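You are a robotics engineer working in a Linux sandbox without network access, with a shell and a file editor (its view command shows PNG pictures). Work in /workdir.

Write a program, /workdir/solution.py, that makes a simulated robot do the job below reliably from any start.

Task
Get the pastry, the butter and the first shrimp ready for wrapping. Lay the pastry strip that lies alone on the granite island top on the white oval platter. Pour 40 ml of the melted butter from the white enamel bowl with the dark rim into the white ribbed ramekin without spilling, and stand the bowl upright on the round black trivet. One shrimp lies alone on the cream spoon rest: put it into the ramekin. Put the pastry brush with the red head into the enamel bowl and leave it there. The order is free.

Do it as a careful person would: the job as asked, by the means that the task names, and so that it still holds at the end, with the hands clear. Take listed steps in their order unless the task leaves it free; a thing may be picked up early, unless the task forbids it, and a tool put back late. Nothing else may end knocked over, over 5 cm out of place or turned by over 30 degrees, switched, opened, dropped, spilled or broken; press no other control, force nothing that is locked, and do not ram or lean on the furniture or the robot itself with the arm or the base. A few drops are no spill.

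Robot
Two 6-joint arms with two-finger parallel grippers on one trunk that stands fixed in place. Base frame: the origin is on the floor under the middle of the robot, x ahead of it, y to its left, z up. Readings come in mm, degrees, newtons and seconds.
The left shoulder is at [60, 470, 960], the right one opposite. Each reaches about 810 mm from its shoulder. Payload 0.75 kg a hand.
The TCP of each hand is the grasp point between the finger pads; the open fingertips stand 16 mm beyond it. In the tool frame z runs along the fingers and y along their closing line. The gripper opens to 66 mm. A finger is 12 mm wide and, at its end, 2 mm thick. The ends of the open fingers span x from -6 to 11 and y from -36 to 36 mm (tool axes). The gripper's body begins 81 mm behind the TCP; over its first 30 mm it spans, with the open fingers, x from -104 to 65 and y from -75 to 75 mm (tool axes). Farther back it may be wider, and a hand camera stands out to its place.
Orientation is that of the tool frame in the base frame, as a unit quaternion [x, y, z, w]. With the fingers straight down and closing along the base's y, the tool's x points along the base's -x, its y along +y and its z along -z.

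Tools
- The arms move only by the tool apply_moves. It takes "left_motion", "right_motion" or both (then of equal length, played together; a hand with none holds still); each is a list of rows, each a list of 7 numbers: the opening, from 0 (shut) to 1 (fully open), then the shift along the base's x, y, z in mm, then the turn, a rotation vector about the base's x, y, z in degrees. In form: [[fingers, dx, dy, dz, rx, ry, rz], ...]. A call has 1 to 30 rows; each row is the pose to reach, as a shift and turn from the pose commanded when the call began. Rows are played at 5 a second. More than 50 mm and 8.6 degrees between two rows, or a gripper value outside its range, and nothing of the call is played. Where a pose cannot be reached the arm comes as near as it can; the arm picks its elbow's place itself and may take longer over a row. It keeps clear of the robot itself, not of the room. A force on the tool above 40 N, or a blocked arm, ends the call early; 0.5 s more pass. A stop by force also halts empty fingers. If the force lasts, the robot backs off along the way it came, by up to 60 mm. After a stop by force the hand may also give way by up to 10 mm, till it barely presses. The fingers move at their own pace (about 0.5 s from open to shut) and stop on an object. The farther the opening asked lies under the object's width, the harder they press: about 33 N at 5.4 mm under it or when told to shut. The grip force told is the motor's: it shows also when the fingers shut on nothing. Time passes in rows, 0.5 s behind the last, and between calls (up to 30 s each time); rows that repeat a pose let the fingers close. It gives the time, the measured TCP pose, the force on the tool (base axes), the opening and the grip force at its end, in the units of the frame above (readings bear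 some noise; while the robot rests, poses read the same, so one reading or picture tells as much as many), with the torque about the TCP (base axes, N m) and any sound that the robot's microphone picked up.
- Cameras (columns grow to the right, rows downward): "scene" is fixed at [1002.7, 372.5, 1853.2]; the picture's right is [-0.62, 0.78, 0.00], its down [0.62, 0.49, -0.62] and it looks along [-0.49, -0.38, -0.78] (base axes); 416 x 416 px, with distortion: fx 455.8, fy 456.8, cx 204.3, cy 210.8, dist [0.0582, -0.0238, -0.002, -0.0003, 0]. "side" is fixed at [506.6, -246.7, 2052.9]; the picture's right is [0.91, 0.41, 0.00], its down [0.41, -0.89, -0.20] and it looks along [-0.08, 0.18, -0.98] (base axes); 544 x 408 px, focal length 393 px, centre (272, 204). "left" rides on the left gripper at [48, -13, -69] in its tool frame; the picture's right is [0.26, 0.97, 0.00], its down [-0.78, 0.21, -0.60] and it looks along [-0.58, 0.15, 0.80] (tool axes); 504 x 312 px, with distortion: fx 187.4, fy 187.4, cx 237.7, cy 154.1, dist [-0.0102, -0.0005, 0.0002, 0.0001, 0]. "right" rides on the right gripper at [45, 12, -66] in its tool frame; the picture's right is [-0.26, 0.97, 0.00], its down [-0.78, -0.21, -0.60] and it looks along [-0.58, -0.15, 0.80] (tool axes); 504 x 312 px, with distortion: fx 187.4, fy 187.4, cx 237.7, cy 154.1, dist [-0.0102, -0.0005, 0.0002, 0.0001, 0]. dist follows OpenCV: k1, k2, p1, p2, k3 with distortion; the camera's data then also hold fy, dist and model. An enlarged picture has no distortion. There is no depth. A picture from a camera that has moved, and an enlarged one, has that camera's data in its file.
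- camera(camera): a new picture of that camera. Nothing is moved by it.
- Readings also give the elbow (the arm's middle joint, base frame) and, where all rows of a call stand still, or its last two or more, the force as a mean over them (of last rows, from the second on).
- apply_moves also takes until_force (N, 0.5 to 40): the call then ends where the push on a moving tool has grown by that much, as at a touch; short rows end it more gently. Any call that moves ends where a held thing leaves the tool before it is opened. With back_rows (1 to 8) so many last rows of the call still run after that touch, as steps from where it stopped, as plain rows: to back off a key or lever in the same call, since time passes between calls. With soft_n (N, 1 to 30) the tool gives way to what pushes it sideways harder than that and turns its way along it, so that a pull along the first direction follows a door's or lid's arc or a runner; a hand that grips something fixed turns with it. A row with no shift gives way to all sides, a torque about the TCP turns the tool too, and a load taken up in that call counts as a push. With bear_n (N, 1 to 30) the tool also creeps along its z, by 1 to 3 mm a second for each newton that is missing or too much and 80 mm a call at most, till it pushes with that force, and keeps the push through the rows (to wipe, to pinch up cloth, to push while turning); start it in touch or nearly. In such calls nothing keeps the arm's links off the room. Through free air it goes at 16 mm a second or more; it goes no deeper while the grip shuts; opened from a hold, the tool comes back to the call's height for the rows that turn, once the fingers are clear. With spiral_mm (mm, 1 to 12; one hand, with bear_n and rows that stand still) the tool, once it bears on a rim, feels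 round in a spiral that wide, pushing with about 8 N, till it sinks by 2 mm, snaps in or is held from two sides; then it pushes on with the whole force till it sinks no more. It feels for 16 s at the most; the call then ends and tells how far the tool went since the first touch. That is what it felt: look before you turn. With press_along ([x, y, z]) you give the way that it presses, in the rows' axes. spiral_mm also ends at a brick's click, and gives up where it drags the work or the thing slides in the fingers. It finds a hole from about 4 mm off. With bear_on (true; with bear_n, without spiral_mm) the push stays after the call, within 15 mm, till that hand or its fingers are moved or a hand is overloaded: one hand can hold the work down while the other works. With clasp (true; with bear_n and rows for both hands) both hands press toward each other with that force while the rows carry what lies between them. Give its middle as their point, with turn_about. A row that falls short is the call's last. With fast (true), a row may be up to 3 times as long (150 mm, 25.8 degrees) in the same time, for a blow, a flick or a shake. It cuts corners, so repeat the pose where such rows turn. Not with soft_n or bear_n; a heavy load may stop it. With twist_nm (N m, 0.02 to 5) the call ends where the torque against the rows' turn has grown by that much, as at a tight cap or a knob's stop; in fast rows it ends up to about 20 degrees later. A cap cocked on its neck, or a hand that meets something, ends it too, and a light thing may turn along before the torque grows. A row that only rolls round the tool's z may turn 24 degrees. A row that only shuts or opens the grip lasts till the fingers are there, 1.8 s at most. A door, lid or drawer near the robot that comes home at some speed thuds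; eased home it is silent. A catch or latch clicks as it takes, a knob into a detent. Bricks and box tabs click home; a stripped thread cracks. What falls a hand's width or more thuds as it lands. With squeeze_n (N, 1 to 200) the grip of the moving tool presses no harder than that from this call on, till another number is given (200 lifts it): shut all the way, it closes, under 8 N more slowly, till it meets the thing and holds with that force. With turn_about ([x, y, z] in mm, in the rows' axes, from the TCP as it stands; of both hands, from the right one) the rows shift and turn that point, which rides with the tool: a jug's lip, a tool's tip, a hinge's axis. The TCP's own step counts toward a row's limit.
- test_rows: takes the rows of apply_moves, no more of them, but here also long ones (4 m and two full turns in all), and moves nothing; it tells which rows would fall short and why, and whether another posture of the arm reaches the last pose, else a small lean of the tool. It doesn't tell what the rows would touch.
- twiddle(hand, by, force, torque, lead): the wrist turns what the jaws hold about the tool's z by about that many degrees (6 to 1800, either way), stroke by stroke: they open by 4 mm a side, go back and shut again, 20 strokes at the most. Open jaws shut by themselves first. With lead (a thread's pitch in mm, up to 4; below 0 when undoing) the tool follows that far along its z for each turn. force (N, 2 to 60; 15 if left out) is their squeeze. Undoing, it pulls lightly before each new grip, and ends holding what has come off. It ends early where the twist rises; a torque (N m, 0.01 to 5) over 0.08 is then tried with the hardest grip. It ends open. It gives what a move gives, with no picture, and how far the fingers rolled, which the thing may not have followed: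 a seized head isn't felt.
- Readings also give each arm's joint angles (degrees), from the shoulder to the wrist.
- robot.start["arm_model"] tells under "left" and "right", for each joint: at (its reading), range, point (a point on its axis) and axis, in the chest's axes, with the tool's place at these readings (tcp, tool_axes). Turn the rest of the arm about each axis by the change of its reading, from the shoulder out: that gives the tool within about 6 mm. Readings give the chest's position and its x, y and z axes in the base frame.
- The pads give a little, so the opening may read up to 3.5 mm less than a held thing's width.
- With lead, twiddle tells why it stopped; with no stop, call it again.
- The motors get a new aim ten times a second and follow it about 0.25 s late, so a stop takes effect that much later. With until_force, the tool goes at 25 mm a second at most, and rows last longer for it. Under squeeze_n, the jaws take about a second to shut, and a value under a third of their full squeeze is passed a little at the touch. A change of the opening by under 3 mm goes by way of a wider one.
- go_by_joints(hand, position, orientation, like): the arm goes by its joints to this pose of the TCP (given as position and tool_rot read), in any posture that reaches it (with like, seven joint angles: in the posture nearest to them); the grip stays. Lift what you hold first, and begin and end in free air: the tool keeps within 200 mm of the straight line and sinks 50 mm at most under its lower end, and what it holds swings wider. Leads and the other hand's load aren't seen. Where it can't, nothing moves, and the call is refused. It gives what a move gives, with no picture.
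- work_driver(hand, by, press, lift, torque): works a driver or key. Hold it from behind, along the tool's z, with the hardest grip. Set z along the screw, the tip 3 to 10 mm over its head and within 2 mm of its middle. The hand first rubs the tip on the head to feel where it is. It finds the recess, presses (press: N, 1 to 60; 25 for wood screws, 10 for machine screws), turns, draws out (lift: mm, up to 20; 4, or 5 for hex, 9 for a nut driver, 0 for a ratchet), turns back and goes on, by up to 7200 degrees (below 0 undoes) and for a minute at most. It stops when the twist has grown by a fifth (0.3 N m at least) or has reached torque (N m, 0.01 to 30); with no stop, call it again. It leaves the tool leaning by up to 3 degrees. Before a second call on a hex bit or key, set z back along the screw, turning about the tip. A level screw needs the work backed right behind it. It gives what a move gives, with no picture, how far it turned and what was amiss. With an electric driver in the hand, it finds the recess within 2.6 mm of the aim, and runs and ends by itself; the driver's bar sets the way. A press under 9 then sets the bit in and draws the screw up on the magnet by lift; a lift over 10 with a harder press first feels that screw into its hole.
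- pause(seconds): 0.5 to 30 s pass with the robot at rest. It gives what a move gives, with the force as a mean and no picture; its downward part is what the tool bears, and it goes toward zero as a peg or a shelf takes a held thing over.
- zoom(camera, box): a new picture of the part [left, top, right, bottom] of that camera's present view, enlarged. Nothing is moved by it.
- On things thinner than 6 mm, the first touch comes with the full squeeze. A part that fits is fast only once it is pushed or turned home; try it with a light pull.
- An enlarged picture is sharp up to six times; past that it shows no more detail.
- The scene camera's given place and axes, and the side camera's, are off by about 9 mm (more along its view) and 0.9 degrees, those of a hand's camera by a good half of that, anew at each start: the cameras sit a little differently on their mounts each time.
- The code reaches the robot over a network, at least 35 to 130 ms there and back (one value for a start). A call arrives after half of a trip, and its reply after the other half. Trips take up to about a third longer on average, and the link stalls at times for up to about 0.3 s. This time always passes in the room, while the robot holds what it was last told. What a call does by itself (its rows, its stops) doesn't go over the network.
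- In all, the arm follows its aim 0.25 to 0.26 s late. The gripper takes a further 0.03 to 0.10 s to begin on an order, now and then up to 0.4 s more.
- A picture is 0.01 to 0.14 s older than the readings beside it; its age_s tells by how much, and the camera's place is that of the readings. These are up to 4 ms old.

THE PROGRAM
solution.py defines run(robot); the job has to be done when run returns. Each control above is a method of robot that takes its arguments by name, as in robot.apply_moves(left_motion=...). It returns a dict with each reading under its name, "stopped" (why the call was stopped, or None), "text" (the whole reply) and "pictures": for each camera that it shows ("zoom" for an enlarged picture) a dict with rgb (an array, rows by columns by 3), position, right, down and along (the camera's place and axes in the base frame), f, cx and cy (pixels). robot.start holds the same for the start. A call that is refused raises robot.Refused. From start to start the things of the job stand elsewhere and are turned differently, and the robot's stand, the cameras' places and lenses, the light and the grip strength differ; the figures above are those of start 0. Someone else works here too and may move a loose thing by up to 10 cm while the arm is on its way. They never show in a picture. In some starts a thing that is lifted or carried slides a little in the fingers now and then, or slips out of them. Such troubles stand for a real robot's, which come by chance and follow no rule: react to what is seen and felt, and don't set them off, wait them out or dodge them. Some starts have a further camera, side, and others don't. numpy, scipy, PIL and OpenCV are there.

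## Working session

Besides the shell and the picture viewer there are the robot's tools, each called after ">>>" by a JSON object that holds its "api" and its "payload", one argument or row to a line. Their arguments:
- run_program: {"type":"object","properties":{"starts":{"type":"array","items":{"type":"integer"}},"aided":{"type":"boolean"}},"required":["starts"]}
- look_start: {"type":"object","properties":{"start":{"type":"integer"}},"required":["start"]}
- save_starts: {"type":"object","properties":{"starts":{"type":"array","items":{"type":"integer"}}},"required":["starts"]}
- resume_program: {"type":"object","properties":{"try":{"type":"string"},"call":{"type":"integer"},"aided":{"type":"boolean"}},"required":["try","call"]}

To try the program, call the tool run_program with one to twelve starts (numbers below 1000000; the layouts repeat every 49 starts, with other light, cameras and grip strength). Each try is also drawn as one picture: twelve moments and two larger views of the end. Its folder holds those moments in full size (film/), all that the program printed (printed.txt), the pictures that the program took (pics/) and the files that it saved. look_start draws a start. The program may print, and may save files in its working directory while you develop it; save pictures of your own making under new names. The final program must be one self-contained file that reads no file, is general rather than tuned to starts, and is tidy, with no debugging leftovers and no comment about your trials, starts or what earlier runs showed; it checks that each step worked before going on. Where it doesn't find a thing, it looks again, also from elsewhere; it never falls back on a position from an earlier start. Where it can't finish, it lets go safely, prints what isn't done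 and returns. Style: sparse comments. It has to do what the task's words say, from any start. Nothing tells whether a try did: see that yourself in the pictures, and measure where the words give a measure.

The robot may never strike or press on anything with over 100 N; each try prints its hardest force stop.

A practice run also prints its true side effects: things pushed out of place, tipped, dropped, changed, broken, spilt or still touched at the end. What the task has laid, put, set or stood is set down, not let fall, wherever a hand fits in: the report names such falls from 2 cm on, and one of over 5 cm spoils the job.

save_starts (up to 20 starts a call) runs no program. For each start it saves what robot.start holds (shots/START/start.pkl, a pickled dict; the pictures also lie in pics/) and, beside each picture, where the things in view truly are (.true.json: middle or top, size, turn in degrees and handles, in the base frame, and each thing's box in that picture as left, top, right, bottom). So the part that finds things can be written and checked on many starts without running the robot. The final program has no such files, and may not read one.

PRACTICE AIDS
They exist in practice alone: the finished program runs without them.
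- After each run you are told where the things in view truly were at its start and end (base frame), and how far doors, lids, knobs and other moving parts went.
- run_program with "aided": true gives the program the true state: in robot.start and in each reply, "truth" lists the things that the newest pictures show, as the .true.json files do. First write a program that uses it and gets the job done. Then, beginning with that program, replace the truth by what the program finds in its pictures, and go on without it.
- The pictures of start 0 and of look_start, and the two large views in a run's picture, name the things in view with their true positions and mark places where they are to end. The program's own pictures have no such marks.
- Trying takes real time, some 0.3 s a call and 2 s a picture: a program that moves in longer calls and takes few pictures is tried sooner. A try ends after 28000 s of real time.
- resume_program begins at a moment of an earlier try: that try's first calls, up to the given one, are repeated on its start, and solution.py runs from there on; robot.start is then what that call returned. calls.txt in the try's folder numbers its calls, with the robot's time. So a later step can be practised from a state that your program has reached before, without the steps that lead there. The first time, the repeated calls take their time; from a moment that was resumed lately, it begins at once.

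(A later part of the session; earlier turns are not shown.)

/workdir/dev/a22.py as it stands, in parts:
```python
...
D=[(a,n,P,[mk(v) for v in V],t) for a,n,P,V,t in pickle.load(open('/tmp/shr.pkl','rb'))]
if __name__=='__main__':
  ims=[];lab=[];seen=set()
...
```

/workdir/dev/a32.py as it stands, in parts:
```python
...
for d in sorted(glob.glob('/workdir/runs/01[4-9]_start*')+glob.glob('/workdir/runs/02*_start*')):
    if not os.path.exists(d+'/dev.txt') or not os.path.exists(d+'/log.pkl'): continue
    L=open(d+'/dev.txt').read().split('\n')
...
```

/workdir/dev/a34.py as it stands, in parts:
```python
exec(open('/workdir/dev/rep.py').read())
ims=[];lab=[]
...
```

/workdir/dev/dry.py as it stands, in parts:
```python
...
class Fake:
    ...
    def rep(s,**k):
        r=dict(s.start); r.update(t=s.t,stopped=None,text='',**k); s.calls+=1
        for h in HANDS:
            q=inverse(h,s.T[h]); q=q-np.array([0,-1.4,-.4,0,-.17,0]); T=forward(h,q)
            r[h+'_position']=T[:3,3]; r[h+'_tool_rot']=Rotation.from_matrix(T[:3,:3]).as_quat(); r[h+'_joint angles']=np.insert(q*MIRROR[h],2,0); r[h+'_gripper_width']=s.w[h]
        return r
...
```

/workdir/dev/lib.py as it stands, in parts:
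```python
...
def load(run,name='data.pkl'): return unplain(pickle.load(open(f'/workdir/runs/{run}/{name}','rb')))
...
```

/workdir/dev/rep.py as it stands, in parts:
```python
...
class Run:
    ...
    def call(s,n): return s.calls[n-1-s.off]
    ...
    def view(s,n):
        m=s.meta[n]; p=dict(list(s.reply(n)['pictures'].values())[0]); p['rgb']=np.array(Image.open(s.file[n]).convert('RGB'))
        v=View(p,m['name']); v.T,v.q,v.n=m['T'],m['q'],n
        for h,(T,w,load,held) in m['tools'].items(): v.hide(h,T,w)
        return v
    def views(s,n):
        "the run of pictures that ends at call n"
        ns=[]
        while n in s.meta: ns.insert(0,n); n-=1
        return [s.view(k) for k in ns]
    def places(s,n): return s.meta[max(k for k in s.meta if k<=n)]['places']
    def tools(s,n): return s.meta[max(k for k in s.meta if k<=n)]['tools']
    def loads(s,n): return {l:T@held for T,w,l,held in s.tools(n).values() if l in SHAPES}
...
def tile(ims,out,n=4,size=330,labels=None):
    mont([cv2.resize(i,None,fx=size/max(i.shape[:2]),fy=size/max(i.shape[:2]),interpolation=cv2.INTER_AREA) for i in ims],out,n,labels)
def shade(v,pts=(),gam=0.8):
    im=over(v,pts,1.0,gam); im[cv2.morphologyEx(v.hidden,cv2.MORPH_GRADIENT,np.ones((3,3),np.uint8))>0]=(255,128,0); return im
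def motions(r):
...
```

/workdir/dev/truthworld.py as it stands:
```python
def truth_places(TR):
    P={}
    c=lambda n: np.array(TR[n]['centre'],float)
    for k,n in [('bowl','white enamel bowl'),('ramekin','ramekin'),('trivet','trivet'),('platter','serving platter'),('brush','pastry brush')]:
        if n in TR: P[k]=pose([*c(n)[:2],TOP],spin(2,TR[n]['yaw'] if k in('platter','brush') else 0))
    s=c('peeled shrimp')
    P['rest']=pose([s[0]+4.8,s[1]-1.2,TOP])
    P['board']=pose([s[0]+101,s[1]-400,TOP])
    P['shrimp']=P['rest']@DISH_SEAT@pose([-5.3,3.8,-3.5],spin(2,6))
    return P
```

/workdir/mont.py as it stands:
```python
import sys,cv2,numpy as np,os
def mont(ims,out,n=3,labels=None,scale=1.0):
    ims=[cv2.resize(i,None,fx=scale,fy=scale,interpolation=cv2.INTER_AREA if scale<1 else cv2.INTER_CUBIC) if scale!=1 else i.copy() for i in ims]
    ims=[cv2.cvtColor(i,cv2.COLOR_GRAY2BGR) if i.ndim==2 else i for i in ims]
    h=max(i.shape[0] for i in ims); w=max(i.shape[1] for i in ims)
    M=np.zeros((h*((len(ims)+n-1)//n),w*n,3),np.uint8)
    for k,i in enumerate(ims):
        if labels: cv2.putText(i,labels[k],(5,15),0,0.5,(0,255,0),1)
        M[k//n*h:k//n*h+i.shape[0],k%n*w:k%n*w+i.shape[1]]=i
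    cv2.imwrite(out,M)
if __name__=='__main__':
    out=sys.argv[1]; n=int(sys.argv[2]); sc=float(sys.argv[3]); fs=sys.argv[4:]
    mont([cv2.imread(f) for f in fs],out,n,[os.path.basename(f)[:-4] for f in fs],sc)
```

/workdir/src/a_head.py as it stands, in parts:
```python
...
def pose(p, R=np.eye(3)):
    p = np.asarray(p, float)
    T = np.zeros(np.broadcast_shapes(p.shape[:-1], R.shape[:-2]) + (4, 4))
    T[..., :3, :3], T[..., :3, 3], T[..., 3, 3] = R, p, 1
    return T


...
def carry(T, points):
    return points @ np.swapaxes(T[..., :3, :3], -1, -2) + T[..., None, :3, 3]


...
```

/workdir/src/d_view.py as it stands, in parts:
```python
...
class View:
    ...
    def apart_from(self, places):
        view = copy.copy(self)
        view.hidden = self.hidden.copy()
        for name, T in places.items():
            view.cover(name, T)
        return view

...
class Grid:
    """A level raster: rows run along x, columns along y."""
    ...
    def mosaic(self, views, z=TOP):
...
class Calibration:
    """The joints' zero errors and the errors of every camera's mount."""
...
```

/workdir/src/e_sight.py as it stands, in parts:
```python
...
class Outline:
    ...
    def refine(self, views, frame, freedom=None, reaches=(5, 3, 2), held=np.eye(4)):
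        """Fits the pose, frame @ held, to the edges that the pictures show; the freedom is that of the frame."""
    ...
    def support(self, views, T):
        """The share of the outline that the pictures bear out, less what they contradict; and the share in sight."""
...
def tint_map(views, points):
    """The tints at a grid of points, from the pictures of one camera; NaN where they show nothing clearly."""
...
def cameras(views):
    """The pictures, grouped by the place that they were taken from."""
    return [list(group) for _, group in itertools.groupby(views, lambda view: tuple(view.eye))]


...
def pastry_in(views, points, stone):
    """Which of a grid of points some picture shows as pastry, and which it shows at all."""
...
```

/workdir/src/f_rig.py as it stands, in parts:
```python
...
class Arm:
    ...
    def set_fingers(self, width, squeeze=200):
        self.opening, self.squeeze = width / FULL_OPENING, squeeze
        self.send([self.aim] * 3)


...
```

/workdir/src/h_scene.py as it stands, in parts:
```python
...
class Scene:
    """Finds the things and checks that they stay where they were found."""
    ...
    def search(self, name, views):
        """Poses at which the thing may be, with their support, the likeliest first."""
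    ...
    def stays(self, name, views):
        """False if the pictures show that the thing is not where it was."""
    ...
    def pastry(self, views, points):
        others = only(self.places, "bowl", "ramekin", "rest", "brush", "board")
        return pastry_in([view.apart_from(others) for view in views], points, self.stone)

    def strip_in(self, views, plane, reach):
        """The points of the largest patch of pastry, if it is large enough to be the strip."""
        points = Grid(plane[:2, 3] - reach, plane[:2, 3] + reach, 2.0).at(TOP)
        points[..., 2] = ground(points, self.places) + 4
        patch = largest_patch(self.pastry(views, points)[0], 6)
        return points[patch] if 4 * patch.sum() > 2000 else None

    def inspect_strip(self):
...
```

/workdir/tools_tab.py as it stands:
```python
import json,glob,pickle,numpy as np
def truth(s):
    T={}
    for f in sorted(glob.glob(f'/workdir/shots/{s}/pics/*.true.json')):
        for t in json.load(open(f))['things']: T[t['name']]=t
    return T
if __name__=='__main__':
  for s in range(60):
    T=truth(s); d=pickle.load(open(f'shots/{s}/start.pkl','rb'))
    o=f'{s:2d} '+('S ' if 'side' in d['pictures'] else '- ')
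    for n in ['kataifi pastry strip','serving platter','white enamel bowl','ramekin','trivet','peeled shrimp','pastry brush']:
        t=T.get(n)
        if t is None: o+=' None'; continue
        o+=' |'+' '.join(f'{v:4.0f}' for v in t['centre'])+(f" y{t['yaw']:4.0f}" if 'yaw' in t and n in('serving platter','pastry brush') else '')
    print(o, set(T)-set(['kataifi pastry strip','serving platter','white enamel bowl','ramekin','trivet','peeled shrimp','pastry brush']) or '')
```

View /tmp/a.png

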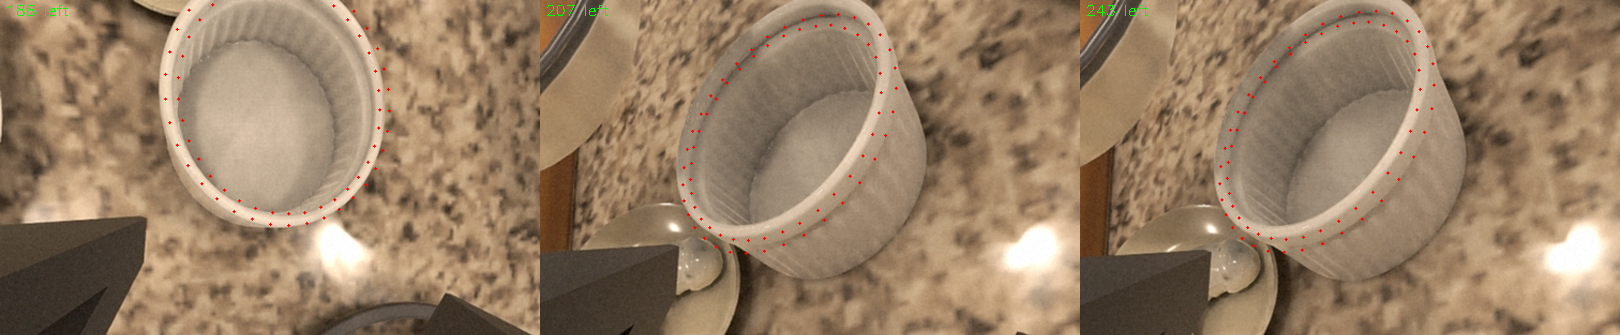

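```bash
cd /workdir/dev && cat lib.py | head -12; cat > a35.py <<'E'
exec(open('/workdir/dev/rep.py').read())
import re
def num(l): return int(l[1:l.index(']')].split()[0])
for d in sorted(glob.glob('/workdir/runs/01[79]_start*')):
    L=open(d+'/dev.txt').read().split('\n'); r=Run(os.path.basename(d))
    n=num(next(l for l in L if 'stays(ramekin views:le)' in l or 'stays(ramekin views:ri)' in l))
    v=r.view(n); T=r.places(n)['ramekin']; o=OUTLINES['ramekin']; va=v.apart_from(r.loads(n))
    T2=o.refine([va],T,None,(10,6,3,2))
    print(os.path.basename(d),re.search(r"\{'left.*\}",L[0]).group(0),v.name,np.round(v.q),'shift',np.round((T2-T)[:2,3],1),np.round(o.support([va],T),2),np.round(o.support([va],T2),2), 'side' if 'side' in r.log['start']['pictures'] else '')
E
python3 a35.py
```

```text
import glob,sys,pickle,time,os
sys.path.insert(0,'/workdir')
from mont import mont
for _f in sorted(glob.glob('/workdir/src/[a-y]_*.py')): exec(compile(open(_f).read(),_f,'exec'))
np.set_printoptions(linewidth=200,suppress=True,precision=2)
def qof(rd,h): return np.delete(rd[h+'_joint angles'],2)*MIRROR[h]
def told(rd,h): return pose(rd[h+'_position'],Rotation.from_quat(rd[h+'_tool_rot']).as_matrix())
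def unplain(o):
    if isinstance(o,dict):
        if '_view' in o:
            v=View.__new__(View); v.__dict__.update(o); return v
        return {k:unplain(v) for k,v in o.items()}
017_start0 {'left': 7, 'right': 7} left [-38.  13.  90. -20.  22. 151.] shift [-0.7  0.1] [0.81 0.96] [0.8  0.96] side
017_start1 {'left': 7, 'right': 6} left [-28.  14.  99. -66.  40. -46.] shift [-0.7  0.3] [0.6  0.81] [0.59 0.79] side
017_start10 {'left': 7, 'right': 7} left [ -33.   23.   86.  -64.   35. -132.] shift [0.1 0.8] [0.6  0.81] [0.66 0.81] side
017_start11 {'left': 7, 'right': 7} left [-44.  26.  80. -31.  23. -92.] shift [-0.6  1.4] [0.52 0.71] [0.56 0.73] side
017_start12 {'left': 7, 'right': 7} left [-40.  20.  90. -44.  22. -79.] shift [-0.5  0.8] [0.74 0.94] [0.76 0.96] side
017_start15 {'left': 7, 'right': 7} left [-39.  20.  89. -40.  23. -83.] shift [-0.8  0.4] [0.68 0.91] [0.68 0.91] side
017_start18 {'left': 7, 'right': 7} left [-37.  18.  92. -54.  35. -56.] shift [-0.5  1.5] [0.66 0.96] [0.73 0.97] side
017_start20 {'left': 7, 'right': 7} left [-30.  22.  90. -66.  28. -99.] shift [-0.5  1.5] [0.73 1.  ] [0.72 1.  ] side
017_start24 {'left': 7, 'right': 7} left [-39.  11. 103. -62.  30. -51.] shift [0.4 0.2] [0.73 0.94] [0.73 0.94] side
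017_start3 {'left': 7, 'right': 7} left [-39.  20.  91. -46.  22. -76.] shift [ 0.2 -0.7] [0.69 0.91] [0.71 0.91] side
017_start38 {'left': 7, 'right': 7} left [ -35.   21.   89.  -63.   30. -130.] shift [-1.2 -1.9] [0.55 0.78] [0.66 0.79] side
017_start4 {'left': 6, 'right': 7} left [-42.  24.  84. -49.  32. -63.] shift [-0.9  2. ] [0.56 0.94] [0.71 0.96] side
019_start1002 {'left': 6, 'right': 7} left [ -36.   21.   89.  -62.   30. -130.] shift [-0.4  1.6] [0.78 0.96] [0.81 0.96] side
019_start1003 {'left': 7, 'right': 7} left [-29.  21.  87. -53.  43. -46.] shift [0.3 2.1] [0.58 0.97] [0.77 0.97] side
019_start1006 {'left': 7, 'right': 7} left [-30.  15.  97. -59.  42. -47.] shift [-0.4 -0.6] [0.8  0.96] [0.8  0.96] side
019_start1007 {'left': 5, 'right': 7} left [-28.  13. 100. -66.  38. -43.] shift [ 1.5 -6.6] [0.05 0.94] [0.67 0.91] side
019_start1008 {'left': 7, 'right': 7} left [ -34.   22.   88.  -64.   33. -132.] shift [-0.8 -1.5] [0.73 0.97] [0.81 0.97] side
019_start1009 {'left': 7, 'right': 7} left [-35.  19.  92. -60.  37. -51.] shift [ 0.2 -0.7] [0.75 0.97] [0.74 0.97] side
019_start1011 {'left': 7, 'right': 7} left [-40.   6. 100. -18.  19. 145.] shift [-0.2 -0. ] [0.78 0.98] [0.79 0.98] side
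019_start1012 {'left': 7, 'right': 7} left [-36.  18.  93. -57.  34. -52.] shift [ 0.1 -0.7] [0.86 0.97] [0.85 0.97] side
019_start1013 {'left': 7, 'right': 7} left [ -36.   26.   84.  -60.   23. -110.] shift [-0.4  0.2] [0.75 0.98] [0.75 0.98] side
019_start1014 {'left': 7, 'right': 7} left [ -35.   24.   84.  -58.   35. -133.] shift [-0.9 -0.6] [0.82 0.97] [0.86 0.97] side
019_start1015 {'left': 7, 'right': 7} left [ -34.   26.   82.  -63.   25. -110.] shift [-0.3 -0.3] [0.82 1.  ] [0.81 1.  ] side
019_start1016 {'left': 7, 'right': 7} left [-35.  19.  91. -57.  38. -53.] shift [-0.7  0.2] [0.71 0.96] [0.71 0.96] side
```

```bash
cd /workdir/dev && cat > a36.py <<'E'
exec(open('/workdir/dev/rep.py').read())
def num(l): return int(l[1:l.index(']')].split()[0])
def stones(r):
    granite = Grid((380, -600), (640, 560), 6).at(TOP); st={}
    ns=sorted(r.meta)
    first=[n for n in ns if n<=31]
    L=open(r.dir+'/dev.txt').read().split('\n'); nfit=max(num(l) for l in L if ' fit(' in l)
    ov=[n for n in ns if nfit+3<n<nfit+20]
    for name in r.log['start']['pictures']:
        vs=[r.view(n) for n in (ov if name not in HANDS else [k for k in ns if k<=nfit]) if r.meta[n]['name']==name and (name in HANDS or r.call(n)[0]=='zoom')]
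        st[name]=np.nanmedian(tint_map(vs,granite),(0,1))
    return st
if __name__=='__main__':
  for d in sorted(glob.glob('/workdir/runs/01[79]_start*')):
    L=open(d+'/dev.txt').read().split('\n'); r=Run(os.path.basename(d)); st=stones(r)
    n=num(next(l for l in L if 'set_fingers(left 40)' in l))+2
    while n+1 in r.meta: n+=1
    vs=r.views(n); T=r.tools(n)['left'][0]; tip=carry(T,FINGERTIPS[None])[0]; out=[]
    for dz in (0,-8,-16):
        points = Grid(tip[:2] - 50, tip[:2] + 50, 2.0).at(tip[2] + dz)
        res=[pastry_in(g,points,st) for g in cameras(vs)]
        p,s=np.sum(res,0); out.append((int(((p==s)&(s>1)).sum()),int(((p==s)&(s>2)).sum())))
    print(os.path.basename(d),np.round(tip[2]),out,[g[0].name[:2]+str(int(x[1].mean()*100)) for g,x in zip(cameras(vs),res)])
E
python3 a36.py
```

```text
017_start0 976.0 [(36, 14), (68, 35), (95, 60)] ['sc46', 'si31', 'le66', 'ri1']
017_start1 972.0 [(193, 77), (139, 26), (118, 27)] ['sc90', 'si33', 'le67', 'ri58']
017_start10 970.0 [(26, 24), (61, 60), (108, 107)] ['sc87', 'si50', 'le70', 'ri0']
017_start11 976.0 [(2, 0), (13, 10), (42, 42)] ['sc71', 'si78', 'le67', 'ri0']
017_start12 972.0 [(52, 0), (69, 14), (87, 39)] ['sc71', 'si31', 'le71', 'ri0']
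017_start15 971.0 [(136, 23), (183, 41), (219, 57)] ['sc52', 'si53', 'le70', 'ri0']
017_start18 971.0 [(16, 0), (62, 31), (111, 72)] ['sc45', 'si27', 'le72', 'ri0']
017_start20 973.0 [(187, 0), (238, 0), (286, 6)] ['sc69', 'si43', 'le68', 'ri5']
017_start24 968.0 [(66, 0), (95, 0), (136, 1)] ['sc80', 'si38', 'le72', 'ri22']
017_start3 972.0 [(6, 0), (21, 6), (58, 15)] ['sc71', 'si24', 'le72', 'ri0']
017_start38 970.0 [(94, 0), (131, 0), (186, 0)] ['sc49', 'si58', 'le64', 'ri0']
017_start4 969.0 [(16, 0), (60, 12), (121, 60)] ['sc72', 'si22', 'le72', 'ri0']
019_start1002 969.0 [(80, 2), (123, 2), (186, 3)] ['sc88', 'si19', 'le70', 'ri0']
019_start1003 965.0 [(0, 0), (7, 0), (28, 1)] ['sc48', 'si20', 'le72', 'ri0']
019_start1006 966.0 [(27, 0), (50, 0), (72, 0)] ['sc21', 'si26', 'le73', 'ri0']
019_start1007 971.0 [(47, 0), (93, 0), (133, 13)] ['sc90', 'si10', 'le69', 'ri44']
019_start1008 973.0 [(54, 0), (75, 0), (102, 0)] ['sc45', 'si36', 'le69', 'ri0']
019_start1009 969.0 [(0, 0), (10, 0), (57, 0)] ['sc68', 'si4', 'le73', 'ri0']
019_start1011 973.0 [(53, 0), (102, 0), (160, 0)] ['sc57', 'si22', 'le69', 'ri1']
019_start1012 968.0 [(97, 15), (106, 38), (113, 55)] ['sc71', 'si25', 'le73', 'ri0']
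019_start1013 970.0 [(9, 8), (30, 30), (78, 66)] ['sc70', 'si43', 'le70', 'ri1']
019_start1014 977.0 [(28, 14), (63, 54), (105, 78)] ['sc92', 'si42', 'le69', 'ri0']
019_start1015 973.0 [(0, 0), (2, 2), (14, 14)] ['sc90', 'si39', 'le71', 'ri0']
019_start1016 968.0 [(49, 0), (78, 0), (108, 0)] ['sc38', 'si8', 'le72', 'ri0']
```

```bash
cd /workdir/dev && cat > a37.py <<'E'
__name__='x'
exec(open('/workdir/dev/a36.py').read())
for d in sorted(glob.glob('/workdir/runs/01[79]_start*')):
    L=open(d+'/dev.txt').read().split('\n'); r=Run(os.path.basename(d)); st=stones(r)
    ns=[(num(l),next(m for m in L[i:] if 'pastry_laid' in m).split('->')[1].split()[0]) for i,l in enumerate(L) if 'inspect_strip()' in l]
    for n,res in ns:
        vs=r.views(n); sc=Scene.__new__(Scene); sc.places=r.places(n); sc.stone=st
        l=next(l for l in L if 'inspect_strip()' in l and num(l)==n); c=np.array([float(x) for x in l.split('@[')[1].split(']')[0].split()])
        pts=sc.strip_in(vs,pose(c),170); sc.strip=pts
        G=Grid(pts.min(0),pts.max(0)+1,2.0).at(pts[:,2].mean()); cells=tuple(np.round((pts-pts.min(0))[:,:2]/2).astype(int).T)
        out=[];ps=[]
        for v in vs:
            p,s=sc.pastry([v],G); ps.append((p[cells],s[cells])); out.append(f"{v.name[:2]} {p[cells].sum()/max(s[cells].sum(),1):.2f}/{s[cells].mean():.2f}")
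        P,S=np.sum(ps,0)
        print(os.path.basename(d)[2:],n,res,len(pts),'agree %.2f two %.2f'%(P.sum()/S.sum(),(P>1).mean()),' '.join(out))
E
python3 a37.py; python3 - <<'E'
import glob,pickle
n=[(f.split('/')[-2],'side' in pickle.load(open(f,'rb'))['pictures']) for f in glob.glob('/workdir/shots/*/start.pkl')]
print(len(n),[a for a,b in n if not b])
E
```

```text
7_start0 67 False 2320 agree 0.88 two 0.91 sc 0.85/0.99 le 0.91/1.00 si 0.89/0.95
7_start0 136 True 2193 agree 0.89 two 0.92 sc 0.96/1.00 ri 0.87/0.92 le 0.88/0.91 si 0.84/1.00
7_start1 55 False 2240 agree 0.86 two 0.80 sc 0.96/0.79 le 0.75/0.84 si 0.87/1.00
7_start1 124 False 3755 agree 0.46 two 0.16 sc 0.51/1.00 ri 0.27/0.62 le 0.97/0.37 si 0.26/0.63
7_start1 157 False 3779 agree 0.45 two 0.10 sc 0.56/1.00 le 0.03/0.59 si 0.60/0.89
7_start1 225 False 2698 agree 0.88 two 0.61 sc 0.98/0.99 le 0.79/0.75 si 0.66/0.18
7_start1 293 False 2099 agree 0.93 two 0.92 sc 0.94/1.00 le 0.94/0.84 si 0.92/0.97
7_start1 362 True 2301 agree 0.89 two 0.88 sc 0.89/1.00 ri 0.90/0.87 le 0.89/0.82 si 0.87/0.99
7_start10 61 False 2367 agree 0.89 two 0.89 sc 0.91/0.90 le 0.86/1.00 si 0.89/0.97
7_start10 138 True 2274 agree 0.89 two 0.89 sc 0.91/0.77 ri 0.88/0.77 le 0.91/0.83 si 0.88/1.00
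7_start11 67 False 2270 agree 0.89 two 0.92 sc 0.90/0.99 le 0.89/0.99 si 0.87/0.98
7_start11 140 True 2206 agree 0.87 two 0.91 sc 0.96/1.00 ri 0.80/0.80 le 0.91/0.82 si 0.82/1.00
7_start12 67 False 2540 agree 0.76 two 0.80 sc 0.70/1.00 le 0.81/0.99 si 0.79/0.97
7_start12 139 True 2465 agree 0.84 two 0.87 sc 0.91/1.00 ri 0.90/0.59 le 0.81/0.86 si 0.78/1.00
7_start15 73 False 2485 agree 0.83 two 0.85 sc 0.78/1.00 le 0.85/0.99 si 0.85/0.95
7_start15 153 True 2272 agree 0.89 two 0.90 sc 0.95/1.00 ri 0.87/0.55 le 0.87/0.86 si 0.84/1.00
7_start18 61 False 2220 agree 0.88 two 0.88 sc 0.85/0.92 le 0.92/0.96 si 0.88/0.89
7_start18 139 True 2142 agree 0.91 two 0.91 sc 0.94/1.00 ri 0.91/0.94 le 0.88/0.89 si 0.88/0.26
7_start20 67 False 2677 agree 0.74 two 0.78 sc 0.61/1.00 le 0.78/0.99 si 0.83/0.96
7_start20 143 True 2278 agree 0.89 two 0.92 sc 0.94/1.00 ri 0.91/0.98 le 0.84/0.87 si 0.84/0.90
7_start24 73 False 2148 agree 0.85 two 0.85 sc 0.87/0.93 le 0.87/0.93 si 0.82/0.99
7_start24 146 False 2302 agree 0.86 two 0.86 sc 0.85/1.00 ri 0.84/0.54 le 0.87/0.82 si 0.89/0.54
7_start24 220 True 2197 agree 0.92 two 0.91 sc 0.90/1.00 le 0.96/0.86 si 0.89/0.95
7_start3 64 False 2444 agree 0.84 two 0.87 sc 0.82/0.99 le 0.87/0.99 si 0.84/0.97
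7_start3 136 True 2549 agree 0.83 two 0.84 sc 0.91/1.00 ri 0.84/0.66 le 0.80/0.86 si 0.77/0.98
7_start38 67 False 2766 agree 0.71 two 0.72 sc 0.57/1.00 le 0.78/0.95 si 0.79/0.93
7_start38 146 True 2207 agree 0.89 two 0.89 sc 0.90/1.00 ri 0.96/0.71 le 0.87/0.83 si 0.84/1.00
7_start4 52 False 2176 agree 0.90 two 0.92 sc 0.89/0.99 ri 0.91/0.96 si 0.91/1.00
7_start4 125 True 2263 agree 0.89 two 0.87 sc 0.97/1.00 ri 0.80/0.34 le 0.86/0.86 si 0.82/0.52
9_start1002 67 False 2469 agree 0.86 two 0.84 sc 0.95/0.83 le 0.82/1.00 si 0.83/0.98
9_start1002 145 True 2433 agree 0.79 two 0.83 sc 0.83/1.00 ri 0.79/1.00 le 0.77/0.88 si 0.79/0.97
9_start1003 67 False 2392 agree 0.85 two 0.87 sc 0.80/1.00 le 0.87/0.97 si 0.88/0.95
9_start1003 138 True 2438 agree 0.84 two 0.84 sc 0.88/1.00 ri 0.85/1.00 le 0.86/0.80 si 0.78/1.00
9_start1006 61 False 2208 agree 0.87 two 0.76 sc 0.59/0.32 le 0.92/0.93 si 0.91/0.97
9_start1006 130 True 2257 agree 0.84 two 0.85 sc 0.76/0.50 ri 0.86/1.00 le 0.86/0.87 si 0.84/1.00
9_start1007 61 False 2340 agree 0.85 two 0.76 sc 0.93/0.76 le 0.77/0.82 si 0.85/1.00
9_start1007 134 True 2377 agree 0.87 two 0.86 sc 0.86/1.00 ri 0.94/1.00 le 0.84/0.78 si 0.81/0.63
9_start1008 67 False 2348 agree 0.84 two 0.86 sc 0.80/0.98 le 0.86/1.00 si 0.85/0.96
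9_start1008 136 True 2286 agree 0.88 two 0.88 sc 0.92/1.00 ri 0.87/0.39 le 0.87/0.85 si 0.84/0.93
9_start1009 67 False 2321 agree 0.84 two 0.69 sc 0.78/1.00 le 0.90/0.92 si 0.87/0.45
9_start1009 136 True 2394 agree 0.87 two 0.87 sc 0.94/1.00 ri 0.81/0.87 le 0.90/0.83 si 0.78/0.64
9_start1011 67 False 2284 agree 0.89 two 0.90 sc 0.93/0.97 le 0.89/0.93 si 0.85/0.97
9_start1011 136 True 2316 agree 0.87 two 0.87 sc 0.91/1.00 ri 0.83/0.94 le 0.89/0.85 si 0.78/0.37
9_start1012 61 False 2442 agree 0.78 two 0.81 sc 0.71/1.00 le 0.82/0.88 si 0.81/0.95
9_start1012 126 False 4471 agree 0.46 two 0.22 sc 0.42/0.99 ri 0.66/0.98 le 0.49/0.49 si 0.23/0.78
9_start1012 161 True 1857 agree 0.60 two 0.48 sc 0.56/1.00 le 0.76/1.00 si 0.46/0.92
9_start1013 64 False 2523 agree 0.78 two 0.83 sc 0.71/1.00 le 0.82/0.99 si 0.81/0.96
9_start1013 134 True 2476 agree 0.82 two 0.86 sc 0.98/1.00 ri 0.76/0.91 le 0.77/0.82 si 0.75/1.00
9_start1014 61 False 2378 agree 0.84 two 0.85 sc 0.94/0.80 le 0.80/1.00 si 0.81/0.99
9_start1014 133 True 2374 agree 0.81 two 0.83 sc 0.85/1.00 ri 0.76/0.68 le 0.84/0.84 si 0.80/0.93
9_start1015 61 False 2407 agree 0.91 two 0.88 sc 0.97/0.86 le 0.87/1.00 si 0.89/0.85
9_start1015 133 True 2306 agree 0.86 two 0.86 sc 0.88/1.00 ri 0.83/1.00 le 0.87/0.88 si 0.85/0.62
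9_start1016 61 False 2116 agree 0.89 two 0.73 sc 0.84/0.49 le 0.90/0.90 si 0.92/0.54
9_start1016 130 True 2199 agree 0.90 two 0.93 sc 0.92/1.00 ri 0.91/1.00 le 0.93/0.84 si 0.66/0.16
60 []
```

```bash
cd /workdir && cut -c1-330 runs/019_start1015/dev.txt | awk -F'[] []+' '$2>=345 && $2<=470' | grep -v "stays(" | head -50
```

```text
[350 431.3]      lower(right 959.12) -> 965.19 <[ 621.3 -215.6  965.2] x-151 z140/30> w4.9 q[ 24.  29.  75.   6.  37. -12.] e[ 0.1 -1.6 -0.4  0.  -0.2  0.2] F[-4.5, -3.3, -5.2] 
[351 432.7]      set_fingers(right 30) -> None <[ 620.8 -215.6  965.3] x-151 z141/30> w29.9 q[ 24.  29.  74.   6.  37. -12.] e[ 0.1 -1.6 -0.3  0.  -0.4  0.1] F[-7.6, -2.5, -5.3] 
[354 441.0]    point_camera(Plan(-0.9 right <[ 542.5 -173.5 1061.6] x-35 z154/6> | None)) -> None  
[358 441.0]    inspect(ramekin) -> <[ 604.2 -177.1  914. ] x0 z0/0> (0.82, 1.00)  
[360 446.1]    point_camera(Plan(-2.7 right <[ 599.4  -72.4 1030.5] x4 z133/37> | None)) -> None  
[364 446.1]    inspect(rest) -> <[689.6 -20.9 914. ] x0 z0/0> (0.88, 1.00)  
[366 450.4]    point_camera(Plan(-2.5 right <[ 594.4  -69.6 1049.3] x4 z133/37> | None)) -> None  
[370 450.4]    inspect(shrimp) -> <[685.2 -17.9 932.9] x9 z17/175> (0.80, 1.00)  
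[370 450.4]    > take(shrimp Plan(-5.9 right <[676.6 -35.1 942.4] x-117 z123/37> | <[682.5 -18.6 932.1] x26 z17/175>))
[371 453.9]      set_fingers(right 30) -> None <[ 593.8  -69.1 1048.7] x4 z134/37> w29.9 q[  38.   36.   50.   -1.   47. -157.] e[ 0.2 -0.3 -0.7 -0.2 -0.3  0.5] F[-20.6, -17.9, -7.9] 
[373 456.8]      point_camera(Plan(-0.9 left <[ 557.4   89.1 1088.8] x-89 z128/-53> | None)) -> None  
[380 469.1]      STOPPED stopped in row 3 (right hand): the force on the tool passed its limit at 40 N (the readings are from after the stop); the commanded pose is now the measured one {'left': ([-4.4, 2.9, -2.2], [30.9, 23.2, 0.0, 66.5, 27.7, 42.9, 124.8]), 'right': ([-24.3, -16.4, -4.0], [35.5, 56.6, 0.0, 33.3, 2.5, 31.5, -20
[382 470.8]      FAILED in approach stopped in row 3 (right hand): the force on the tool passed its limit at 40 N (the readings are from after the stop); the commanded pose is now the measured one
[382 470.8]  > recover()
[384 473.2]    STOPPED stopped in row 3 (right hand): the force on the tool passed its limit at 40 N (the readings are from after the stop); the commanded pose is now the measured one {'left': ([-4.5, 1.9, -2.5], [31.0, 23.1, 0.0, 66.3, 27.9, 42.8, 124.8]), 'right': ([-2.8, -2.0, 2.8], [35.4, 55.0, 0.0, 31.4, 1.8, 31.8, -20.4])}
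[386 474.9]    FAILED in recover stopped in row 3 (right hand): the force on the tool passed its limit at 40 N (the readings are from after the stop); the commanded pose is now the measured one
[386 474.9]  > recover()
[403 493.9]  shrimp_in() -> False  
[403 493.9]  > put_shrimp()
[405 500.9]    point_camera(Plan(-0.9 right <[ 554.5 -230.6 1054.6] x95 z154/54> | None)) -> None  
[408 500.9]    inspect(ramekin) -> <[ 604.5 -177.2  914. ] x0 z0/0> (0.79, 1.00)  
[410 505.2]    point_camera(Plan(-2.6 right <[ 614.7 -102.7 1022.8] x86 z133/53> | None)) -> None  
[413 505.2]    inspect(rest) -> <[689.9 -20.8 914. ] x-4 z0/0> (0.92, 1.00)  
[423 505.2]    search(shrimp views:sc,sc,sc,sc,si,si,si,si,le,ri) -> ((<[685.4 -18.2 933. ] x5 z17/176>, 0.81), (<[672.5 -22.4 929.2] x-50 z17/176>, 0.62), (<[690.3  -5.9 934.2] x40 z17/176>, 0.61), (<[691.5 -35.4 935.1] x-136 z17/176>, 0.36))  
[425 511.6]    point_camera(Plan(-2.6 right <[ 610.5 -100.  1041.8] x86 z133/53> | None)) -> None  
[428 511.6]    inspect(shrimp) -> <[684.9 -17.3 932.8] x7 z17/176> (0.85, 1.00)  
[428 511.6]    plan_room_for_shrimp((Plan(-1.3 right <[675.7 -34.3 942. ] x-119 z123/35> | <[682.1 -17.9 932. ] x24 z17/176>), Plan(-0.8 right <[681.  -32.7 943. ] x-109 z121/42> | <[683.9 -18.1 932.5] x15 z17/176>), Plan(-0.9 right <[674.8 -33.3 941.7] x-129 z122/28> | <[683.5 -17.5 932.4] x15 z17/176>), Plan(-3.1 right <[675.1
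[428 511.6]    > take(shrimp Plan(-6.0 right <[675.7 -34.3 942. ] x-119 z123/35> | <[682.1 -17.9 932. ] x24 z17/176>))
[429 526.9]      set_fingers(right 30) -> None <[ 607.1  -98.6 1037.2] x86 z134/54> w29.9 q[ 30.  37.  51.  22.  51. 123.] e[-0.1 -0.2 -1.1  0.  -0.   0.1] F[-20.1, -10.1, -4.8] 
[431 532.9]      point_camera(Plan(-1.7 left <[ 571.4   98.1 1092.5] x-120 z132/-59> | None)) -> None  
[444 549.4]      approach(right <[675.7 -34.3 942. ] x-119 z123/35>) -> None err [ 1.7  1.4 -1.9] <[677.5 -32.8 965.1] x-118 z121/35> w29.9 q[ 36.  58.  33.  -2.  30. -14.] e[-0.1 -1.7  0.7  0.4 -0.6 -0.5] F[14.1, 9.4, 4.8] 
[454 559.8]      lower(right 941.97) -> 939.11 <[675.8 -32.4 939.1] x-120 z123/35> w29.9 q[ 36.  59.  34.  -2.  30. -14.] e[-0.2 -2.1 -0.5  0.4 -0.3 -0.7] F[1.9, 2.4, -3.1] 
[455 562.8]      set_fingers(right 0 5) -> None <[676.5 -32.7 944. ] x-119 z123/35> w14.8 q[ 36.  59.  33.  -2.  31. -14.] e[-0.2 -2.1  0.3  0.7 -1.1 -0.6] F[-17.9, -14.7, -5.1] 
[455 562.8]    < take -> right  
[455 562.8]    > put(right Plan(-2.5 right <[ 612.6 -174.2  969. ] x-56 z145/61> | <[ 610.3 -169.3  949.8] x83 z38/160>) 24 12)
[458 574.2]      point_camera(Plan(-1.9 left <[ 522.4  -11.  1096.6] x-109 z122/-67> | None)) -> None  
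[460 582.5]      STOPPED stopped in row 12 (right hand): the force on the tool passed its limit at 40 N (the readings are from after the stop); the commanded pose is now the measured one {'left': ([2.4, 2.3, 5.5], [-20.1, -15.0, 0.0, 90.3, 0.0, 100.2, -0.4]), 'right': ([14.1, 11.2, 5.4], [36.0, 53.9, 0.0, 32.7, -2.0, 29.8, -14.5
[462 584.2]      FAILED in approach stopped in row 12 (right hand): the force on the tool passed its limit at 40 N (the readings are from after the stop); the commanded pose is now the measured one
[462 584.2]  > recover()
```

```bash
cd /workdir/dev && grep -ln "'side'" *.py | tr '\n' ' '; grep -n "side" log.py dry.py x[1-7].py | head; cat > a38.py <<'E'
exec(open('/workdir/dev/rep.py').read())
np.set_printoptions(precision=2)
for x in sys.argv[1:]:
    name,a,b=x.split(':'); r=Run(name); print(name)
    for m in motions(r):
        if int(a)<=m['n']<=int(b):
            h=m['hand']; print(m['n'],h,'q0',m['q0'],'e0',(m['aim0']-m['q0'])[:3],'F0',m['prev'][h+'_ft_force'],'->',m['q'][:3],m['rp'][h+'_ft_force'],(m['rp']['stopped'] or '')[:20])
            if m['rp']['stopped']: print('   aims-q0',' '.join(str((a-m['q0'])[[0,1,2,4]]) for a in m['aims'][:14]))
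E
python3 a38.py 019_start1015:374:386 019_start1015:455:462
```

```text
a23.py a25.py a35.py t1.py t15.py t17.py t2.py t21.py t6.py v1.py v10.py x1.py x2.py x3.py x4.py x1.py:64:            T=rig.tool('right'); D['grip'].append((T,rig.width('right'),look('side',T[:3,3]-70*T[:3,2],125)))
x2.py:14:    for side in(-1,1):
x2.py:15:        G=bowl_grip(slant,side); yaw=np.arange(200,300,5.); B=P['bowl']@pose(np.zeros(3),spin(2,yaw))
x2.py:18:        print(side,e.max(),yaw[e.argmax()],ease('right',Tp),hand_clearance('right',Tp,4,P,['bowl']),hand_clearance('right',B@G,30,P)[e.argmax()])
x2.py:19:        best.append((min(e.max(),ease('right',Tp).min(),hand_clearance('right',Tp,4,P,['bowl']).min()*3),side,yaw[e.argmax()]))
x2.py:20:    _,side,yaw=max(best); G=bowl_grip(slant,side); B=P['bowl']@pose(np.zeros(3),spin(2,yaw)); T=B@G; D['G']=G
x2.py:37:    print([t for t in rig.robot.camera(camera='side')['truth'] if 'bowl' in t['name']])
x2.py:47:        r=rig.robot.camera(camera='side'); D['pour'].append((tilt,R.tool,r['truth'])); print([t for t in r['truth'] if 'bowl' in t['name'] or 'ramekin' in t['name']])
x3.py:12:        if name: print(tag,[t for t in robot.camera(camera='side')['truth'] if name in t['name']])
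x4.py:8:        if 'side' in rig.fixed and abs(P['ramekin'][0,3]-500)<2:
019_start1015
374 right q0 [  37.5   35.9   50.2   -0.8   47.4 -157.2] e0 [ 0.15 -0.31 -0.6 ] F0 [-17.4, -13.0, -5.1] -> [35.3 44.4 33.4] [-7.3, -4.3, 2.1] 
375 right q0 [ 35.3  44.4  33.4   1.7  36.4 -19.3] e0 [-0.1   0.04 -0.91] F0 [-7.3, -4.3, 2.1] -> [35.3 49.3 34.1] [-2.0, -2.9, 4.2] 
379 right q0 [ 35.3  49.3  34.1   1.8  30.8 -19.5] e0 [-0.1   0.37 -1.61] F0 [-2.0, -2.9, 4.2] -> [35.4 57.8 32.6] [-30.2, -20.8, -1.4] 
380 right q0 [ 35.4  57.8  32.6   2.5  31.6 -20.8] e0 [ 0.15 -0.34 -1.14] F0 [-30.2, -20.8, -1.4] -> [35.5 56.6 33.3] [-24.3, -16.4, -4.0] stopped in row 3 (ri
   aims-q0 [ 0.15 -3.48 -1.2   0.45] [ 0.15 -4.06 -1.2   1.04] [ 0.15 -4.06 -1.2  -0.11] [ 0.15 -4.06 -1.2  -0.11] [ 0.15 -4.06 -1.2  -0.11]
383 left q0 [ -30.9   23.2   66.4  -27.8   42.9 -124.8] e0 [-0.2  -2.57 -0.9 ] F0 [-0.5, 1.3, -8.1] -> [-30.9  23.1  66.4] [2.0, -0.2, -5.7] 
384 right q0 [ 35.4  56.5  31.8   2.4  32.3 -20.8] e0 [-0.03 -3.37  0.3 ] F0 [-1.9, -0.2, -6.8] -> [35.4 55.  31.4] [-2.8, -2.0, 2.8] stopped in row 3 (ri
   aims-q0 [-0.03 -4.73 -1.2  -0.84] [-0.03 -6.   -1.2  -0.84] [-0.03 -7.26 -1.2  -0.84] [-0.03 -8.53 -1.2  -0.84] [-0.03 -9.79 -1.2  -0.84] [-0.03 -9.79 -1.2  -0.84] [-0.03 -9.79 -1.2  -0.84] [-0.03 -9.79 -1.2  -0.84]
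019_start1015
455 right q0 [ 36.2  59.1  33.6  -2.   29.8 -14.1] e0 [-0.16 -2.07 -0.47] F0 [1.9, 2.4, -3.1] -> [36.2 59.1 32.8] [-17.9, -14.7, -5.1] 
456 left q0 [-27.8  29.8  54.1 -30.6  55.5 -93.8] e0 [-0.03 -0.58 -0.54] F0 [-3.1, 2.0, 0.0] -> [ 19.5 -14.8  89.4] [12.1, 3.6, 7.6] 
457 left q0 [ 19.5 -14.8  89.4   0.2 100.1  -0.6] e0 [ 0.36 -1.47  0.34] F0 [12.1, 3.6, 7.6] -> [-37.7  32.2  54. ] [-16.9, 14.6, -5.5] 
458 left q0 [ -37.7   32.2   54.   -37.9   45.  -113.4] e0 [-0.18  0.37 -2.14] F0 [-16.9, 14.6, -5.5] -> [-37.8  32.9  52.6] [-21.6, 15.8, -8.9] 
459 left q0 [ -37.8   32.9   52.6  -37.4   45.  -114. ] e0 [-0.08  0.07 -1.66] F0 [-21.6, 15.8, -8.9] -> [ 20.  -15.   90.2] [12.5, 2.8, 8.3] 
460 right q0 [ 36.   59.   32.7  -1.1  30.4 -15.3] e0 [ 0.04 -1.97  0.43] F0 [-3.3, -1.4, -1.8] -> [36.  53.9 32.7] [14.1, 11.2, 5.4] stopped in row 12 (r
   aims-q0 [ 0.04 -3.2  -0.25 -0.93] [ 0.04 -3.76 -0.25 -0.93] [ 0.04 -4.32 -0.25 -0.93] [ 0.04 -4.88 -0.25 -0.93] [ 0.04 -5.43 -0.25 -0.93] [ 0.04 -5.99 -0.25 -0.93] [ 0.04 -6.54 -0.25 -0.93] [ 0.04 -7.1  -0.25 -0.93] [ 0.04 -7.65 -0.25 -0.93] [ 0.04 -8.21 -0.25 -0.93] [ 0.04 -8.76 -0.25 -0.93] [ 0.04 -9.89 -0.25  1.53] [  0.04 -11.02  -0.25   2.68] [  0.04 -12.14  -0.25   3.83]
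```

```bash
cd /workdir/dev && cat > a39.py <<'E'
exec(open('/workdir/dev/rep.py').read())
_tie=tie
def tie(views,chart,ref,rough):
    t=_tie(views,chart,ref,rough); G.setdefault(views[0].n,[]).append(len(t[1]) if t else 0); return t
def raw(r,n):
    v=r.view(n); v.T=v.told; return v
if __name__=='__main__':
  for name in sys.argv[1:]:
    r=Run(name); G={}
    L=open(r.dir+'/dev.txt').read().split('\n'); nfit=int(L[0][1:4])
    vs=[raw(r,n) for n in sorted(r.meta) if n<=nfit]
    fixed={k:[v for v in vs if v.name==k] for k in ('scene','side')}; shots=[v for v in vs if v.name in HANDS]
    c=Calibration(list(fixed)); print(name,c.fit(fixed,shots)); print({n:g for n,g in G.items()}); print(c.zero,c.mount)
    ims=[];lab=[]
    for v in shots:
        if v.name=='left': ims.append(shade(v)); lab.append(f'{v.n} {G[v.n]}')
    ims.append(ISLAND.mosaic(fixed['side'])[0][:,:,::-1].copy()); lab.append('side')
    tile(ims,'/tmp/a.png',4,420,lab)
E
python3 a39.py 019_start1007
```

```text
019_start1007 {'left': 5, 'right': 7}
{3: [200, 200], 12: [34, 34], 13: [50, 50], 15: [0, 0], 16: [50, 50], 18: [28, 29], 19: [50, 50], 21: [19, 18], 22: [50, 50], 24: [0, 0], 25: [50, 50], 27: [50, 50], 28: [50, 50], 30: [41, 39], 31: [50, 50]}
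{'left': array([-1.37,  0.57, -1.34,  3.95,  1.2 , -1.57]), 'right': array([ 1.93,  0.62, -0.91, -5.71,  0.7 , -2.93])} {'scene': array([ -1.49,   1.99, -14.5 ,  -1.17,  -0.33,  -0.61]), 'side': array([ 0.45, -0.34, -5.48,  0.64, -0.16,  0.24]), 'left': array([-6.39, -1.9 ,  9.06,  0.49,  0.18,  0.1 ]), 'right': array([ 7.54,  2.61, -2.85, -0.  , -0.  , -0.15])}
```

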